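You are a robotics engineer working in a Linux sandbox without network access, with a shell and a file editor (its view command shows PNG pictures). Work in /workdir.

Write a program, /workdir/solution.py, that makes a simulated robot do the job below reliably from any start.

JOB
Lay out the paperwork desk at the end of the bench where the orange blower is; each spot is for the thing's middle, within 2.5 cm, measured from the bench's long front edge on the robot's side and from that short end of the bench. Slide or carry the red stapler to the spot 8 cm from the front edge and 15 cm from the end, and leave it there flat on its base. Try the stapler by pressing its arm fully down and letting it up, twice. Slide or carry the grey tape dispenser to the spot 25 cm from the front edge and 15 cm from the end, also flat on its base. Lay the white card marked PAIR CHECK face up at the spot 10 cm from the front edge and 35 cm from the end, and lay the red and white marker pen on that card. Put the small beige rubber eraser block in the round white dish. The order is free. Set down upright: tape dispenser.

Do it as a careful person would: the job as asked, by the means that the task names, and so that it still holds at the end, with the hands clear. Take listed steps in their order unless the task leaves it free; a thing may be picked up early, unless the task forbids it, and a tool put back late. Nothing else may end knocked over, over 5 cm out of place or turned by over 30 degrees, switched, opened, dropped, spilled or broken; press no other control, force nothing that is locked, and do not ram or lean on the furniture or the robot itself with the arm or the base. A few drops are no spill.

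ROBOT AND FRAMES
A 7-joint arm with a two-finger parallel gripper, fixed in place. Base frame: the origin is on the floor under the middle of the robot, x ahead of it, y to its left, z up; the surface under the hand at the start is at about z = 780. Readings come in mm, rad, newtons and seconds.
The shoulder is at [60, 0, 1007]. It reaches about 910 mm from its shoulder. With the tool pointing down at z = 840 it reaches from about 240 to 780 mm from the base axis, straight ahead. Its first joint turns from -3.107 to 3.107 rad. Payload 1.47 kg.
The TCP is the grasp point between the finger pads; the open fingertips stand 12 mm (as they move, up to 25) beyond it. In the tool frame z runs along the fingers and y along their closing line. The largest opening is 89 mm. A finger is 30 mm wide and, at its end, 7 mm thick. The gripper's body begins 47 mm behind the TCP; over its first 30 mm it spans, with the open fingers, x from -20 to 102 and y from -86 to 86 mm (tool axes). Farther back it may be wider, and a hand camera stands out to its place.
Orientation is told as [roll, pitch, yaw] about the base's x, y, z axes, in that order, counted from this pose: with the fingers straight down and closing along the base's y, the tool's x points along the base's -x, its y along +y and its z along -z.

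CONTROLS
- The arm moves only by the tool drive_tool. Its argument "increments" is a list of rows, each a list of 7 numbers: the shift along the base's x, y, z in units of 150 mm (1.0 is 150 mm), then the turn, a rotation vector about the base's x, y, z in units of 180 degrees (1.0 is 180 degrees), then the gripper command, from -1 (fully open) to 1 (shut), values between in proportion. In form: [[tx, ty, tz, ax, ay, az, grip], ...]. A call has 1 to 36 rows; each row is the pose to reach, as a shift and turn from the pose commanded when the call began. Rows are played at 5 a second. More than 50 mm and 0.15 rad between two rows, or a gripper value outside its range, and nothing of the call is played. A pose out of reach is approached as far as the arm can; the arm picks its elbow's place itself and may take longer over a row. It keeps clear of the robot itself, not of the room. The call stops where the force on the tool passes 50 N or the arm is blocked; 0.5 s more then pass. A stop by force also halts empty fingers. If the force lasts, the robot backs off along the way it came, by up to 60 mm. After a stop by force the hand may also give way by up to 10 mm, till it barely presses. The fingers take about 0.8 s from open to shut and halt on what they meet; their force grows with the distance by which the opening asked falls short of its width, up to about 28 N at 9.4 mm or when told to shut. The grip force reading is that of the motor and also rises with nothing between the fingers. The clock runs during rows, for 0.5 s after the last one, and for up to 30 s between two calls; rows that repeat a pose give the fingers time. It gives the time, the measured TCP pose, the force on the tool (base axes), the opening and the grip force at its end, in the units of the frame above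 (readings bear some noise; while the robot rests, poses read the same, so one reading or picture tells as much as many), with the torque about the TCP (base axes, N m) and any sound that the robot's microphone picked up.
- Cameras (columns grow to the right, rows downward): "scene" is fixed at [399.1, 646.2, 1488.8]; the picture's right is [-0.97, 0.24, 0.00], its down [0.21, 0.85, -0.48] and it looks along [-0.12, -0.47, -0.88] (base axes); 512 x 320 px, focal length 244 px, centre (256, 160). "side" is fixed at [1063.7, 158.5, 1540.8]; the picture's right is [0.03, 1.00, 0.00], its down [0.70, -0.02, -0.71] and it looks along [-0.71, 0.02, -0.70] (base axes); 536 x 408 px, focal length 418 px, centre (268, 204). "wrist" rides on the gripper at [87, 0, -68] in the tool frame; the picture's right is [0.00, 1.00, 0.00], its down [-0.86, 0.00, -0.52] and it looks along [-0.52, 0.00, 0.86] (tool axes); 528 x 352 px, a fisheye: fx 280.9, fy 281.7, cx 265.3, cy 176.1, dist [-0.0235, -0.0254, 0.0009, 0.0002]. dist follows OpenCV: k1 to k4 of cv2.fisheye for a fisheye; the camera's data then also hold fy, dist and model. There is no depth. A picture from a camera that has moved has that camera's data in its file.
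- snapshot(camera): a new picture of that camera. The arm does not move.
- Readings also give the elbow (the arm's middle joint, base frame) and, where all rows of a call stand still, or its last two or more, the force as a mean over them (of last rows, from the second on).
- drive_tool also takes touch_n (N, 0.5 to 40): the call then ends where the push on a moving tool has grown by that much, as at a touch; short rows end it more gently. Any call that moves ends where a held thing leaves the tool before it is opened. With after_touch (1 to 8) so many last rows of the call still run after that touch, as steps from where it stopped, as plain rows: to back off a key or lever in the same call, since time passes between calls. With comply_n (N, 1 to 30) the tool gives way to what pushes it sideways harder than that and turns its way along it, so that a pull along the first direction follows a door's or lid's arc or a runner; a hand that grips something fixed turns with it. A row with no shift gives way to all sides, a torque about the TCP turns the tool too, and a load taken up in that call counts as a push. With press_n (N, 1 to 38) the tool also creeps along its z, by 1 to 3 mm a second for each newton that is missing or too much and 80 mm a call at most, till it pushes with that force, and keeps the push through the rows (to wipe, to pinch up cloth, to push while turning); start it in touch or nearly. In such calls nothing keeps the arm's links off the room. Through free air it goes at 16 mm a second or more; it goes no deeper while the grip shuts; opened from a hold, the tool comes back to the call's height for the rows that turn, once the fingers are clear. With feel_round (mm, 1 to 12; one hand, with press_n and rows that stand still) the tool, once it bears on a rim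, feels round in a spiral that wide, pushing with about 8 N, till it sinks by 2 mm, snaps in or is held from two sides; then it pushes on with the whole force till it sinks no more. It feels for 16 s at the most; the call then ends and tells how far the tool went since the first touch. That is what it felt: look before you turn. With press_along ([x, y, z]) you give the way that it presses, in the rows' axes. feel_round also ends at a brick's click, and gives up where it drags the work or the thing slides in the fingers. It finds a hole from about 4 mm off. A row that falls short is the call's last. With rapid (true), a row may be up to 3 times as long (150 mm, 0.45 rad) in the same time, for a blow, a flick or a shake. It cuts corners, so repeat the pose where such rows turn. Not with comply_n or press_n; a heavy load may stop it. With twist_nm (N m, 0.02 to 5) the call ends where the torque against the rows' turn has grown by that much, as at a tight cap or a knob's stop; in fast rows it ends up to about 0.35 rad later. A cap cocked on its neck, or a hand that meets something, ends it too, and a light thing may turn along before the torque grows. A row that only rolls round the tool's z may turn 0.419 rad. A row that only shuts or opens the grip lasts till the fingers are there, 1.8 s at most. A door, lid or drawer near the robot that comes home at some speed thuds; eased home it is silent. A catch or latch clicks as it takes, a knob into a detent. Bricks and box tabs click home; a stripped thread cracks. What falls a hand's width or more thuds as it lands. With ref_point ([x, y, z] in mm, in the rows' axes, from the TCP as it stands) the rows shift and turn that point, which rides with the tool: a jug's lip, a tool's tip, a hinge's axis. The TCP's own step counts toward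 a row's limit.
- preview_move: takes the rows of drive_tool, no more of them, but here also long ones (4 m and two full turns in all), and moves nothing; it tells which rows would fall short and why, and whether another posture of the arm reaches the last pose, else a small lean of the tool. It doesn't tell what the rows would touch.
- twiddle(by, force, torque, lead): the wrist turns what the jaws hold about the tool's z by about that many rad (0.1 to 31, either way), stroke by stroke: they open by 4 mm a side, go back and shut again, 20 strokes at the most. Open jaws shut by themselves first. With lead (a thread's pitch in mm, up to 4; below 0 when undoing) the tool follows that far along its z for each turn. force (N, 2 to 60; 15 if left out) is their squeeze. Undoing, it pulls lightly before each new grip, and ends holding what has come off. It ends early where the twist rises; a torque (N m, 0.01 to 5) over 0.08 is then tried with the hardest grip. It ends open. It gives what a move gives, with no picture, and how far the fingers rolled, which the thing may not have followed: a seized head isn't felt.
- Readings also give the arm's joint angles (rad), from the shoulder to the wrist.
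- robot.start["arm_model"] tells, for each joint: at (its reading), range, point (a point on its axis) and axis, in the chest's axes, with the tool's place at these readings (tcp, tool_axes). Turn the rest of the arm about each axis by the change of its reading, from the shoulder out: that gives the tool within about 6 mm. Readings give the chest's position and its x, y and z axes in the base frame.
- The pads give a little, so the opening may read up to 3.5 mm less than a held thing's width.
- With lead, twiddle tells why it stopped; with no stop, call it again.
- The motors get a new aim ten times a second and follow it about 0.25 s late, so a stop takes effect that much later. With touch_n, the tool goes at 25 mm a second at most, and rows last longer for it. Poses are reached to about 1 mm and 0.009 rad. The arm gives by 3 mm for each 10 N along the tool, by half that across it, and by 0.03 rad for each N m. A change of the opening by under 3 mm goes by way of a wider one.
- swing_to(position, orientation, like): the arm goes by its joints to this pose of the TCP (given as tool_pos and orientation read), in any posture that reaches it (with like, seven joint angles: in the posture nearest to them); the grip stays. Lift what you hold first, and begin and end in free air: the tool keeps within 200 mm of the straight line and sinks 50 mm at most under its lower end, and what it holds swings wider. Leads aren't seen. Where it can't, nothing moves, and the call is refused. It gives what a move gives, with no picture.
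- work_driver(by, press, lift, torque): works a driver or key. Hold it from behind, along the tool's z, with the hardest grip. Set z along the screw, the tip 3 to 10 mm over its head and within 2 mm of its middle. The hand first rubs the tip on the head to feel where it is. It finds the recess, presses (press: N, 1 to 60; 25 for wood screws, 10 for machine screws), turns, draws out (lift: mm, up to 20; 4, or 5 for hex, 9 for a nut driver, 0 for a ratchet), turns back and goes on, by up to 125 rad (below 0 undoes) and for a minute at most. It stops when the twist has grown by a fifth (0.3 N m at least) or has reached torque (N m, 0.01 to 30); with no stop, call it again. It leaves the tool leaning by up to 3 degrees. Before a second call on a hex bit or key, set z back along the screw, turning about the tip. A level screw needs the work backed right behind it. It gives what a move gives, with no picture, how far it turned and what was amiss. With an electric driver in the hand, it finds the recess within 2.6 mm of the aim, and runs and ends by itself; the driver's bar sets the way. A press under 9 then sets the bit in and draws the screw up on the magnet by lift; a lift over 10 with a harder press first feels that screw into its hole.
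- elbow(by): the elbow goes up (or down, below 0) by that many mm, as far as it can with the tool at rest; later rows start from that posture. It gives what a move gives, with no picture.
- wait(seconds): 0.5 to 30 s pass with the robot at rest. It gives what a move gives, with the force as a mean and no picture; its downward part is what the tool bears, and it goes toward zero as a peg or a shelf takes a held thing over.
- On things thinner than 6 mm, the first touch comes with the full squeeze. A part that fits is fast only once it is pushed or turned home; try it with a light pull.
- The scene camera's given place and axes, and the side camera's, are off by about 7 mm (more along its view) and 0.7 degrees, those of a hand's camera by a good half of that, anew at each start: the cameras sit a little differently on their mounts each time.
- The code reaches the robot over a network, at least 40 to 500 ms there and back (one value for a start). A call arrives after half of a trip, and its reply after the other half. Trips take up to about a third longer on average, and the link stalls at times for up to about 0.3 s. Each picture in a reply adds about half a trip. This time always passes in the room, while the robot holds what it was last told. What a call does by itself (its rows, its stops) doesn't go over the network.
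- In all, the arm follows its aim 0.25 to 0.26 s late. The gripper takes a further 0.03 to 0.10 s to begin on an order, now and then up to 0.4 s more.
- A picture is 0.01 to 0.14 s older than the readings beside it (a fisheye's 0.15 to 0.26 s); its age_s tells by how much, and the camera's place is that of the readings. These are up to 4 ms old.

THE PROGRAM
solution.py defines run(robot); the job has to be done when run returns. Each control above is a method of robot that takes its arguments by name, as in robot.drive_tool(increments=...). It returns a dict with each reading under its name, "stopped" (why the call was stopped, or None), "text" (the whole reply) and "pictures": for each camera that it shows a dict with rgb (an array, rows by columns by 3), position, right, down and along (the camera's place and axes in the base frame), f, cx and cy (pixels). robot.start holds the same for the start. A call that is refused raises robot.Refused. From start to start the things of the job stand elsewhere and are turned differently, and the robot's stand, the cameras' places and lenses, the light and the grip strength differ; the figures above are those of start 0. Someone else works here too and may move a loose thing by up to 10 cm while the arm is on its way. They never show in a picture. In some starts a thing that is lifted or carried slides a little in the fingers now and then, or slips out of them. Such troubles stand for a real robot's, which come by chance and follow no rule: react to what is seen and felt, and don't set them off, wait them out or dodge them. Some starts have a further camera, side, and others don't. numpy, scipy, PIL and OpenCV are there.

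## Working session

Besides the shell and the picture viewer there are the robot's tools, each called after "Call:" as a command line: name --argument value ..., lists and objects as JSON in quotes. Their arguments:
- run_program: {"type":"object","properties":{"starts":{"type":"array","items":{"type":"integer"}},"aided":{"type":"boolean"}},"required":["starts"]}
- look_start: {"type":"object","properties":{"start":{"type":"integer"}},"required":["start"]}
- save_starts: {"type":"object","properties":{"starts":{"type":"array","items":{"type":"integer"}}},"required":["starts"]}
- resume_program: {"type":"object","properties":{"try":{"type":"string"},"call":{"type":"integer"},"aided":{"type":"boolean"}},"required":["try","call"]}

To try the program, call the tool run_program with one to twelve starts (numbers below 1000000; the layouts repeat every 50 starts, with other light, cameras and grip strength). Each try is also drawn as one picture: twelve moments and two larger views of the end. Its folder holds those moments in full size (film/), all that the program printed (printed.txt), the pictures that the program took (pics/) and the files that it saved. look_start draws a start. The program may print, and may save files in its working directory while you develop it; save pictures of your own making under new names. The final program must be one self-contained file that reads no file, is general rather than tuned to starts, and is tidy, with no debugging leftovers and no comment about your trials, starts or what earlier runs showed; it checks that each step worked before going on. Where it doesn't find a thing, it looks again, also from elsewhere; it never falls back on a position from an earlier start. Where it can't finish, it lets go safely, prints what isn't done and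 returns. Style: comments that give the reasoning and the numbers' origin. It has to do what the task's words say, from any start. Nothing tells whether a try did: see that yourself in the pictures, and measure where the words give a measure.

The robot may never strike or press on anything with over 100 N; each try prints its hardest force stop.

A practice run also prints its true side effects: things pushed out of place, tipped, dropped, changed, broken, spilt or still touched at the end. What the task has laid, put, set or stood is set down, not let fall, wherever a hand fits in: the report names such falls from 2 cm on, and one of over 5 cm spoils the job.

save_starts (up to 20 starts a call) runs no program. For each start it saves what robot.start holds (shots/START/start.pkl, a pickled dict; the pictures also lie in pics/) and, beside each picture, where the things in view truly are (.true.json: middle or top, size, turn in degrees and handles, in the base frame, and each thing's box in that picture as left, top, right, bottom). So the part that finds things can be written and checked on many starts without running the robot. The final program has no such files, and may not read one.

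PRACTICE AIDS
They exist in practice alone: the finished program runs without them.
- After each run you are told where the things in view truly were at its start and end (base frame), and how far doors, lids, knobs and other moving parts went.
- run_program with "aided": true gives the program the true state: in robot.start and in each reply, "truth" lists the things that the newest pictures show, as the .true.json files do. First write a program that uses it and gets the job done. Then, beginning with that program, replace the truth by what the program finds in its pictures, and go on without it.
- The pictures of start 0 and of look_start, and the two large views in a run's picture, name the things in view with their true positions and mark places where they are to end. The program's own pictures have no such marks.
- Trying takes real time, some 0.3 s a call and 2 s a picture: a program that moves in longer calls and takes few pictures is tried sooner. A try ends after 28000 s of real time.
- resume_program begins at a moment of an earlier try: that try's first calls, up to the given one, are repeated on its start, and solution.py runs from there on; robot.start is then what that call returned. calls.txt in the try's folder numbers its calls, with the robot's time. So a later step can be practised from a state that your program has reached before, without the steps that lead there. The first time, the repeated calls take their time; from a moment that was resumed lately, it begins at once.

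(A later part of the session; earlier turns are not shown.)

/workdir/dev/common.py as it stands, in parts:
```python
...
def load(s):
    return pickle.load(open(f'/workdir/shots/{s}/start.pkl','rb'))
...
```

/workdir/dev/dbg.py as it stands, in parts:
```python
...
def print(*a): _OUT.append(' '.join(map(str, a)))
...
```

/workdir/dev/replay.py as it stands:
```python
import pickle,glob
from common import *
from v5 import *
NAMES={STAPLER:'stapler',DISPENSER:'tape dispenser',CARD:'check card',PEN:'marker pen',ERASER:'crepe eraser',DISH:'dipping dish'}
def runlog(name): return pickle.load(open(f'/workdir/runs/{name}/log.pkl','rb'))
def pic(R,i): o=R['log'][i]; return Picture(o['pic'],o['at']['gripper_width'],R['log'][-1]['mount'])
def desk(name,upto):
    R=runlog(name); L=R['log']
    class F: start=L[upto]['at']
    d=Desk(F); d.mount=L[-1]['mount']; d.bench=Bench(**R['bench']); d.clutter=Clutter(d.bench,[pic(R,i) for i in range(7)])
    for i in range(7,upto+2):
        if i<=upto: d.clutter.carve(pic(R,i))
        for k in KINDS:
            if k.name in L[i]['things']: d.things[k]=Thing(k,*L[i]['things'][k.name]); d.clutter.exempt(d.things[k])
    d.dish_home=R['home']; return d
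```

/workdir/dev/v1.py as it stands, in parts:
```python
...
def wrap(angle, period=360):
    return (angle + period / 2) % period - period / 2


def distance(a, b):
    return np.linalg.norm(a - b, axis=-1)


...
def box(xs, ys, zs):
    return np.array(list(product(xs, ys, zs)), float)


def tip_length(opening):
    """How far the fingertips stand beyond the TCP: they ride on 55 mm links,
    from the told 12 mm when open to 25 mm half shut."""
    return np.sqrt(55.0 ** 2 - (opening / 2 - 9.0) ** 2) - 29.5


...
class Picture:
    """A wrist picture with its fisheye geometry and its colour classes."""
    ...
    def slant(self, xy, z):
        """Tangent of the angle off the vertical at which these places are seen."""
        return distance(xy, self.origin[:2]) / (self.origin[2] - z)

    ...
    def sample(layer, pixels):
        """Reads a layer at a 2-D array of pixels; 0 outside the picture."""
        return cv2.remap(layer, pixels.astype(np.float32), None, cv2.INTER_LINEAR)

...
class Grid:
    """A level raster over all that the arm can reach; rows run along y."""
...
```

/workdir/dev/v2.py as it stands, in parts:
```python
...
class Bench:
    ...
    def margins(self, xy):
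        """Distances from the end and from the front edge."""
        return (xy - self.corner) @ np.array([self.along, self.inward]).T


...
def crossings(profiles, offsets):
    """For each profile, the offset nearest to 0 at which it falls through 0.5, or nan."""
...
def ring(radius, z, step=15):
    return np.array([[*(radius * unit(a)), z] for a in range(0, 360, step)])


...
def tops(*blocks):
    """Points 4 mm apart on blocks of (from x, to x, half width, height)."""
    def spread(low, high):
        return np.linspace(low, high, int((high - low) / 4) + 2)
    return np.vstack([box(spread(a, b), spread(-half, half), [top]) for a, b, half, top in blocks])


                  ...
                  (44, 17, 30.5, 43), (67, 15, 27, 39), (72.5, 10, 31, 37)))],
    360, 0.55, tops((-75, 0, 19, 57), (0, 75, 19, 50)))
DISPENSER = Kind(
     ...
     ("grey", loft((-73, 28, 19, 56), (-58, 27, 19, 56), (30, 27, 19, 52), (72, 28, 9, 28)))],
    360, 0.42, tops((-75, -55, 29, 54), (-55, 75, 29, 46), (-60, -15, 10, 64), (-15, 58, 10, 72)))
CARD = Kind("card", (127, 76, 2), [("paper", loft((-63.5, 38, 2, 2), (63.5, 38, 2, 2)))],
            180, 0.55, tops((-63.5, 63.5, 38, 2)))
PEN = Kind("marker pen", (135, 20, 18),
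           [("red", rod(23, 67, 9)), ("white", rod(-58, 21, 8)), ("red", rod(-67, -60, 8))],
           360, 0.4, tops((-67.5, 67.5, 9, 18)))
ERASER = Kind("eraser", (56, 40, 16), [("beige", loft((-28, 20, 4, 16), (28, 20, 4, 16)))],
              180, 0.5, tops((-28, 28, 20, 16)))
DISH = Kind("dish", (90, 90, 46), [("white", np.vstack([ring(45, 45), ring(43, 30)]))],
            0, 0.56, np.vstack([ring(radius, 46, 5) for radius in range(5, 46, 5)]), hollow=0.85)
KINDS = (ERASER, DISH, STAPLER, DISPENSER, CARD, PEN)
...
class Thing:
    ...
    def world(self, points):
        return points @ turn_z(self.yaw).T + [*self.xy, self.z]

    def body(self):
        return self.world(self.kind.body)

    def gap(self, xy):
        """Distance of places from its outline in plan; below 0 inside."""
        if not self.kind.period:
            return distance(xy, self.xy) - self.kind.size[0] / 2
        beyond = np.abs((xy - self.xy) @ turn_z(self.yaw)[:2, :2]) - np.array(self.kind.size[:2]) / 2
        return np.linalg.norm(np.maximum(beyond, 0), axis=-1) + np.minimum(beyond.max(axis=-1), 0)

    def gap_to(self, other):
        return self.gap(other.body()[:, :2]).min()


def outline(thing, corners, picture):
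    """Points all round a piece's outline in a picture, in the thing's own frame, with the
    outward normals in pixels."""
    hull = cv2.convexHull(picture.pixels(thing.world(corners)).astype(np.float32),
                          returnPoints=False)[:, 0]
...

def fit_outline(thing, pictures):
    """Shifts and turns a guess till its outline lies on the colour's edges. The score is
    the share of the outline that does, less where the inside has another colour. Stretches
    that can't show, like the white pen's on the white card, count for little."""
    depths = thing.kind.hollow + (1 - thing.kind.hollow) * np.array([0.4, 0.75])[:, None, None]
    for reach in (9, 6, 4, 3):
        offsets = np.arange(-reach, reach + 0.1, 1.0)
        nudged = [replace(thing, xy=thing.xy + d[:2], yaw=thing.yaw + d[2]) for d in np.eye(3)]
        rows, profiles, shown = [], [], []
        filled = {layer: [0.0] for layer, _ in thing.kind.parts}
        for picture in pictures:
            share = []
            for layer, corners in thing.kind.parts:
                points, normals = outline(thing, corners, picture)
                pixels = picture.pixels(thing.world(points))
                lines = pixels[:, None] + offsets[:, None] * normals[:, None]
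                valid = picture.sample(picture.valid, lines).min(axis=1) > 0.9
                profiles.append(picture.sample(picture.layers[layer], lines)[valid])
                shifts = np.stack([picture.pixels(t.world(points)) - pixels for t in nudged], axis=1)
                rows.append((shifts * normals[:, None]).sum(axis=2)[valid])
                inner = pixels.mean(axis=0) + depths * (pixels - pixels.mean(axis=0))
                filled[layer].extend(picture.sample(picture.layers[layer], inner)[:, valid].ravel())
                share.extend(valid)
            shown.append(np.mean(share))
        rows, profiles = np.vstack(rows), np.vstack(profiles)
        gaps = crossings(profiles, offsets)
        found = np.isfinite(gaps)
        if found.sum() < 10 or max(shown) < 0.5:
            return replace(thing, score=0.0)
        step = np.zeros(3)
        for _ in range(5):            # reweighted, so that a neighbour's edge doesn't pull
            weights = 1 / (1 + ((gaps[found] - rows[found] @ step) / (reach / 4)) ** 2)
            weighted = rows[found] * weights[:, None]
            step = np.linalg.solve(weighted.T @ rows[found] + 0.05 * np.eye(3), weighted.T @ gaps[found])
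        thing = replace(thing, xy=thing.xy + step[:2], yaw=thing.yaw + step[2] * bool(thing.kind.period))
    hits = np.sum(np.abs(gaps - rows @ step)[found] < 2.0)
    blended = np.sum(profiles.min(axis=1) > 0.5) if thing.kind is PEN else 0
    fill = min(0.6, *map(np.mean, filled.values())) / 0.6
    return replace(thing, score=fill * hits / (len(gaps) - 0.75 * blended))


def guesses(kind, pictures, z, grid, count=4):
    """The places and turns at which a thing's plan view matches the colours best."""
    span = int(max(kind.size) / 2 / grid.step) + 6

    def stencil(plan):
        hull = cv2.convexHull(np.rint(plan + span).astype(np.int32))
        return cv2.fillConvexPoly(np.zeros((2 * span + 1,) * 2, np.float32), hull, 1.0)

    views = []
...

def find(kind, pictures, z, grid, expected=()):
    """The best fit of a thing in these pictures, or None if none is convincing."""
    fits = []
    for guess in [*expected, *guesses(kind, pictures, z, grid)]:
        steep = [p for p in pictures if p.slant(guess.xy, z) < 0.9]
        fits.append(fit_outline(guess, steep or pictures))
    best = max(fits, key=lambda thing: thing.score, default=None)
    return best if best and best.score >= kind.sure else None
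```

View /workdir/view/a.png

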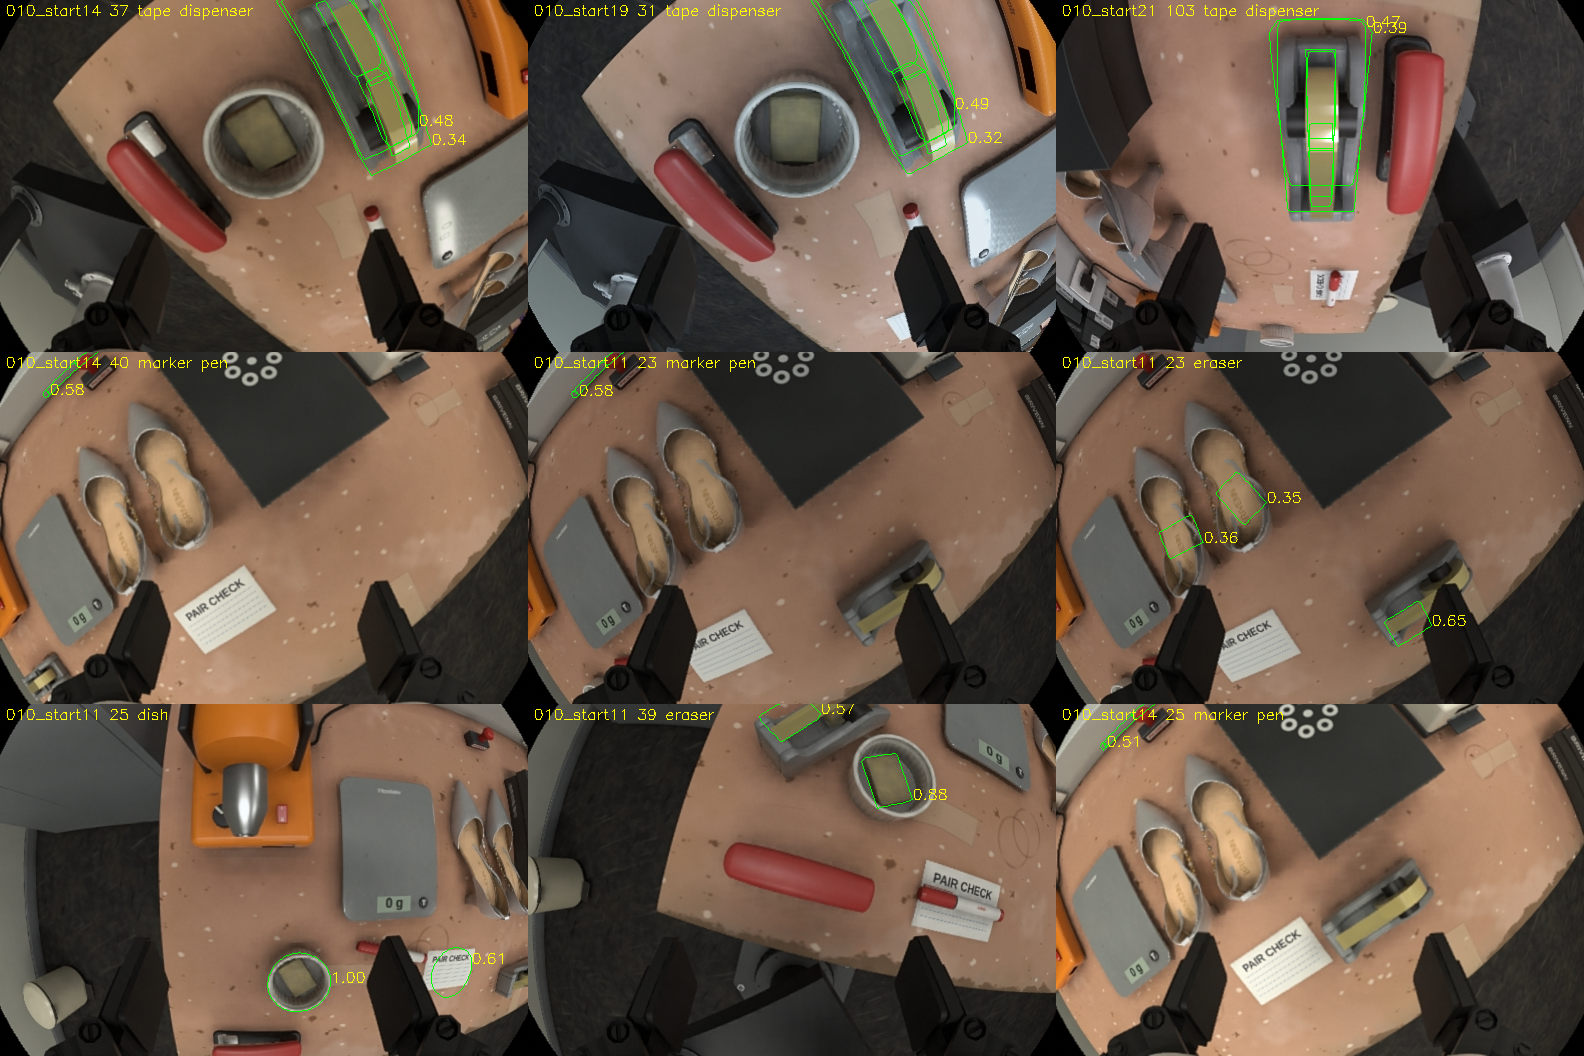

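```bash
cd /workdir; grep -h -o "STOP .*" runs/010*/dbg.txt | cut -c1-100 | sed 's/[0-9.]\+/N/g' | sort | uniq -c; cat dev/common.py | head -30; python - <<'E'
import json,glob,numpy as np
N={'stapler':'S','tape dispenser':'T','check card':'C','marker pen':'P','crepe eraser':'E','dipping dish':'D'}
for s in range(30):
    T={}
    for f in glob.glob(f'shots/{s}/**/*.true.json',recursive=True):
        d=json.load(open(f)); d=d if isinstance(d,list) else d.get('things',d)
        for t in d: T[t['name']]=t
    if 'bench end' not in T: continue
    a=np.radians(T['bench end']['yaw']); U=np.array([np.cos(a),np.sin(a)]); V=np.array([-U[1],U[0]]); C=np.array(T['bench end']['top'][:2])-240*U-170*V
    uv=lambda p:(round((p-C)@U),round((p-C)@V))
    print(s,'R%d,%d'%uv(np.zeros(2)),' '.join('%s%d,%d/%d'%(N[n],*uv(np.array(T[n]['centre'][:2])),(T[n]['yaw']+45+180)%360-180) for n in N if n in T))
E
```

```text
     12 STOP stopped in row N: the force on the tool passed its limit at N N (the readings are from after t
      1 STOP stopped in row N: the held thing left the tool; the commanded pose is now the measured one 
import pickle, json, numpy as np, cv2, glob, os
def load(s):
    return pickle.load(open(f'/workdir/shots/{s}/start.pkl','rb'))
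def truth(s):
    T={}
    for f in sorted(glob.glob(f'/workdir/shots/{s}/pics/*.true.json')):
        for t in json.load(open(f))['things']:
            T.setdefault(t['name'],t)
    return T
def save(name,rgb):
    cv2.imwrite('/workdir/view/'+name, np.ascontiguousarray(rgb[...,::-1]) if rgb.ndim==3 else rgb)
def grid(ims,cols):
    h=max(i.shape[0] for i in ims); w=max(i.shape[1] for i in ims)
    rows=(len(ims)+cols-1)//cols
    out=np.zeros((rows*h,cols*w,3),np.uint8)
    for k,i in enumerate(ims):
        if i.ndim==2: i=np.dstack([i]*3)
        out[k//cols*h:k//cols*h+i.shape[0],k%cols*w:k%cols*w+i.shape[1]]=i
    return out
0 R251,-300 S741,122/0 T714,200/0 C510,180/0 P379,240/160 E183,253/46 D65,291/5
1 R251,-300 S577,241/0 T702,178/0 C510,180/0 P369,230/167 E213,283/46 D94,268/133
2 R251,-300 S688,108/0 T739,195/0 C510,180/0 P411,245/-6 E176,205/3
3 R251,-300 S652,113/0 T736,205/0 C464,168/0 P350,229/0 E239,286/-84 D75,285/73
4 R251,-300 S697,21/0 T709,141/0 C510,180/0 P316,230/148 E52,261/-106 D157,322/-133
5 R251,-300 S639,78/0 T666,213/0 C474,206/0 P324,229/166 E192,318/-39 D60,350/0
6 R251,-300 S606,35/0 T689,199/0 C533,197/0 P331,216/175 E168,207/131
7 R300,-350 S600,34/0 T745,133/0 C444,169/0 P350,230/0 E182,259/-141
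8 R250,-250 S447,100/0 T667,140/0 C510,180/0 P320,217/-177 E187,331/-158 D43,288/-93
9 R250,-250 S697,55/0 T663,139/0 C477,162/0 P386,225/171 E265,160/-86
10 R251,-350 S728,41/0 T688,213/0 C516,166/0 P350,231/0 E185,232/88
11 R251,-300 S543,256/0 T756,123/0 C510,180/0 P374,234/165 E310,147/125
12 R200,-350 S657,119/0 T662,210/0 C454,169/0 P248,242/-90 E317,186/28 D121,338/97
13 R300,-300 S593,230/0 T755,170/0 C567,162/0 P350,229/0 E219,294/-174 D104,297/-103
14 R251,-300 S568,67/0 T737,189/0 C582,199/0 P350,229/0 E230,350/0 D149,239/68
15 R250,-300 S608,63/0 T582,142/0 C600,229/0 P368,247/-167 E88,261/-8 D60,350/0
16 R251,-350 S640,30/0 T793,164/0 C448,164/0 P386,234/-177 E79,201/12
17 R251,-350 S491,53/0 T736,226/0 C570,195/0 P343,243/-172 E231,350/0 D127,310/68
18 R300,-300 S741,82/0 T650,203/0 C497,162/0 P350,230/0 E305,176/20 D47,292/-55
19 R251,-300 S695,69/0 T731,191/0 C574,177/0 P350,229/0 E175,318/-26 D154,218/-175
20 R200,-350 S451,67/0 T693,183/0 C510,180/0 P304,236/-7 E165,358/10 D109,230/52
21 R251,-300 S689,62/0 T685,126/0 C586,212/0 P350,229/0 E176,328/-45
22 R200,-300 S591,29/0 T608,134/0 C455,170/0 P314,198/-12 E130,328/-119 D99,224/-7
23 R300,-300 S494,111/0 T723,186/0 C545,186/0 P350,230/0 E232,247/-145
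24 R250,-300 S660,204/0 T721,128/0 C509,181/0 P354,198/2 E282,135/7 D79,269/83
25 R200,-300 S537,30/0 T760,135/0 C510,180/0 P350,230/0 E195,277/-80
26 R251,-300 S636,248/0 T741,133/0 C477,161/0 P350,229/0 E208,216/75
27 R250,-300 S721,50/0 T707,125/0 C618,205/0 P350,230/0 E338,145/-138 D116,270/65
28 R251,-300 S591,42/0 T683,190/0 C510,180/0 P379,242/170 E94,254/100
29 R251,-350 S715,118/0 T698,178/0 C468,162/0 P324,213/-180 E155,318/-122
```

```bash
cd /workdir/dev; cp v2.py v2_old.py; cp v4.py v4_old.py; cp v5.py v5_old.py; python - <<'E'
s=open('v2.py').read()
s=s.replace("360, 0.55, tops((-75, 0, 19, 57)","360, 0.6, tops((-75, 0, 19, 57)").replace("360, 0.42, tops((-75, -55","360, 0.53, tops((-75, -55")
s=s.replace("180, 0.55, tops((-63.5","180, 0.7, tops((-63.5").replace("360, 0.4, tops((-67.5","360, 0.52, tops((-67.5")
s=s.replace("180, 0.5, tops((-28","180, 0.68, tops((-28").replace("0, 0.56, np.vstack([ring(radius","0, 0.64, np.vstack([ring(radius")
a=s.index('def fit_outline'); b=s.index('def guesses')
s=s[:a]+'''def fit_outline(thing, pictures):
    """Shifts and turns a guess till its outline lies on the colours' edges. The score is
    the share of the outline that does, less where a colour is missing inside it. Stretches
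    that can't show, like the white pen's on the white card, count for little."""
    kind = thing.kind
    depths = kind.hollow + (1 - kind.hollow) * np.array([0.4, 0.75])[:, None, None]
    top = thing.world(np.array([0, 0, kind.size[2]]))
    for reach in (9, 6, 4, 3):
        offsets = np.arange(-reach, reach + 0.1, 1.0)
        nudged = [replace(thing, xy=thing.xy + d[:2], yaw=thing.yaw + d[2]) for d in np.eye(3)]
        rows, profiles, shown = [], [], []
        filled = {layer: [0.0] for layer, _ in kind.parts}
        for picture in pictures:
            # Close up, several pixels count as one, as the shapes are only true to 2 mm.
            pixel = max(1.0, 220 / distance(picture.origin, top))
            share = []
            for layer, corners in kind.parts:
                points, normals = outline(thing, corners, picture)
                pixels = picture.pixels(thing.world(points))
                lines = pixels[:, None] + pixel * offsets[:, None] * normals[:, None]
                valid = picture.sample(picture.valid, lines).min(axis=1) > 0.9
                profiles.append(picture.sample(picture.layers[layer], lines)[valid])
                shifts = np.stack([picture.pixels(t.world(points)) - pixels for t in nudged], 1)
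                rows.append((shifts * normals[:, None]).sum(axis=2)[valid] / pixel)
                inner = pixels.mean(axis=0) + depths * (pixels - pixels.mean(axis=0))
                filled[layer].extend(picture.sample(picture.layers[layer], inner)[:, valid].ravel())
                share.extend(valid)
            shown.append(np.mean(share))
        rows, profiles = np.vstack(rows), np.vstack(profiles)
        gaps = crossings(profiles, offsets)
        found = np.isfinite(gaps)
        if found.sum() < 10 or max(shown) < 0.4:
            return replace(thing, score=0.0)
        rows, step = rows[found], np.zeros(3)
        for _ in range(5):            # reweighted, so that a neighbour's edge doesn't pull
            weighted = rows / (1 + ((gaps[found] - rows @ step) / (reach / 4)) ** 2)[:, None]
            step = np.linalg.solve(weighted.T @ rows + 0.05 * np.eye(3), weighted.T @ gaps[found])
        thing = replace(thing, xy=thing.xy + step[:2], yaw=thing.yaw + step[2] * bool(kind.period))
    hits = np.sum(np.abs(gaps[found] - rows @ step) < 2.0)
    blended = np.sum(profiles.min(axis=1) > 0.5) if kind is PEN else 0
    fill = min(0.6, *map(np.mean, filled.values())) / 0.6
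    return replace(thing, score=fill * hits / (len(gaps) - 0.75 * blended))


'''+s[b:]
a=s.index('def find(')
s=s[:a]+'''def find(kind, pictures, bench, grid, known=None):
    """The best fit of a thing on the bench, or None if none is convincing. Views more than
    50 degrees off the vertical don't count. Where it was last seen, a little less will do."""
    best, best_merit = None, kind.sure
    for guess in [known] * bool(known) + guesses(kind, pictures, bench.z, grid):
        steep = [picture for picture in pictures if picture.slant(guess.xy, bench.z) < 0.9]
        steep = steep or [picture for picture in pictures if picture.slant(guess.xy, bench.z) < 1.2]
        if steep and bench.margins(guess.xy).min() > 0:
            fit = fit_outline(guess, steep)
            merit = fit.score + 0.12 * bool(known and not fit.differs(known, 8))
            if merit >= best_merit:
                best, best_merit = fit, merit
    return best
'''
s=s.replace('''    def gap_to(self, other):
        return self.gap(other.body()[:, :2]).min()
''','''    def gap_to(self, other):
        return self.gap(other.body()[:, :2]).min()

    def differs(self, other, by):
        """Whether its middle or its ends lie more than that far from where the other's do."""
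        turn = wrap(self.yaw - other.yaw, self.kind.period) if self.kind.period else 0
        return max(distance(self.xy, other.xy), abs(np.radians(turn)) * self.kind.size[0] / 2) > by
''')
open('v2.py','w').write(s)
E
cat > t10.py <<'E'
from replay import *
for name in sorted(glob.glob('/workdir/runs/010*')):
    name=name.split('/')[-1]; R=runlog(name); B=Bench(**R['bench'])
    for i,o in enumerate(R['log']):
        w=o['at']['gripper_width']
        if w>80: continue
        K,H=(DISH,ERASER) if w>30 else (CARD,PEN)
        a=o['at']; yaw=np.degrees(a['orientation'][2]); held=Thing(H,np.array(a['tool_pos'][:2]),yaw,a['tool_pos'][2]-tip_length(w)-3)
        corners=held.world(box(*[(-s/2-3,s/2+3) for s in H.size[:2]],(0,H.size[2])))
        p=Picture(o['pic'],w,o['mount'],corners); known=Thing(K,*o['things'][K.name]); f=fit_outline(known,[p])
        g=find(K,[p],B,Grid(3.0,known.xy-180,known.xy+180),known)
        print(name,i,K.name,round(f.score,2),np.round(f.xy-known.xy,1),g and round(g.score,2), round(float(p.slant(known.xy,B.z)),2))
E
python t10.py
```

```text
010_start11 8 dish 0.67 [-0.2 -3.4] 0.67 0.58
010_start11 35 card 0.73 [-1.2 -0.2] 0.73 0.82
010_start14 8 dish 0.89 [ 1.6 -0.2] 0.89 0.57
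010_start14 51 card 0.72 [ 0.4 -0. ] 0.72 0.8
010_start17 8 dish 0.98 [ 0. -0.] 0.98 0.55Traceback (most recent call last):
  File "/workdir/dev/t10.py", line 10, in <module>
    p=Picture(o['pic'],w,o['mount'],corners); known=Thing(K,*o['things'][K.name]); f=fit_outline(known,[p])
                                                             ~~~~~~~~~~~^^^^^^^^
KeyError: 'dish'
```

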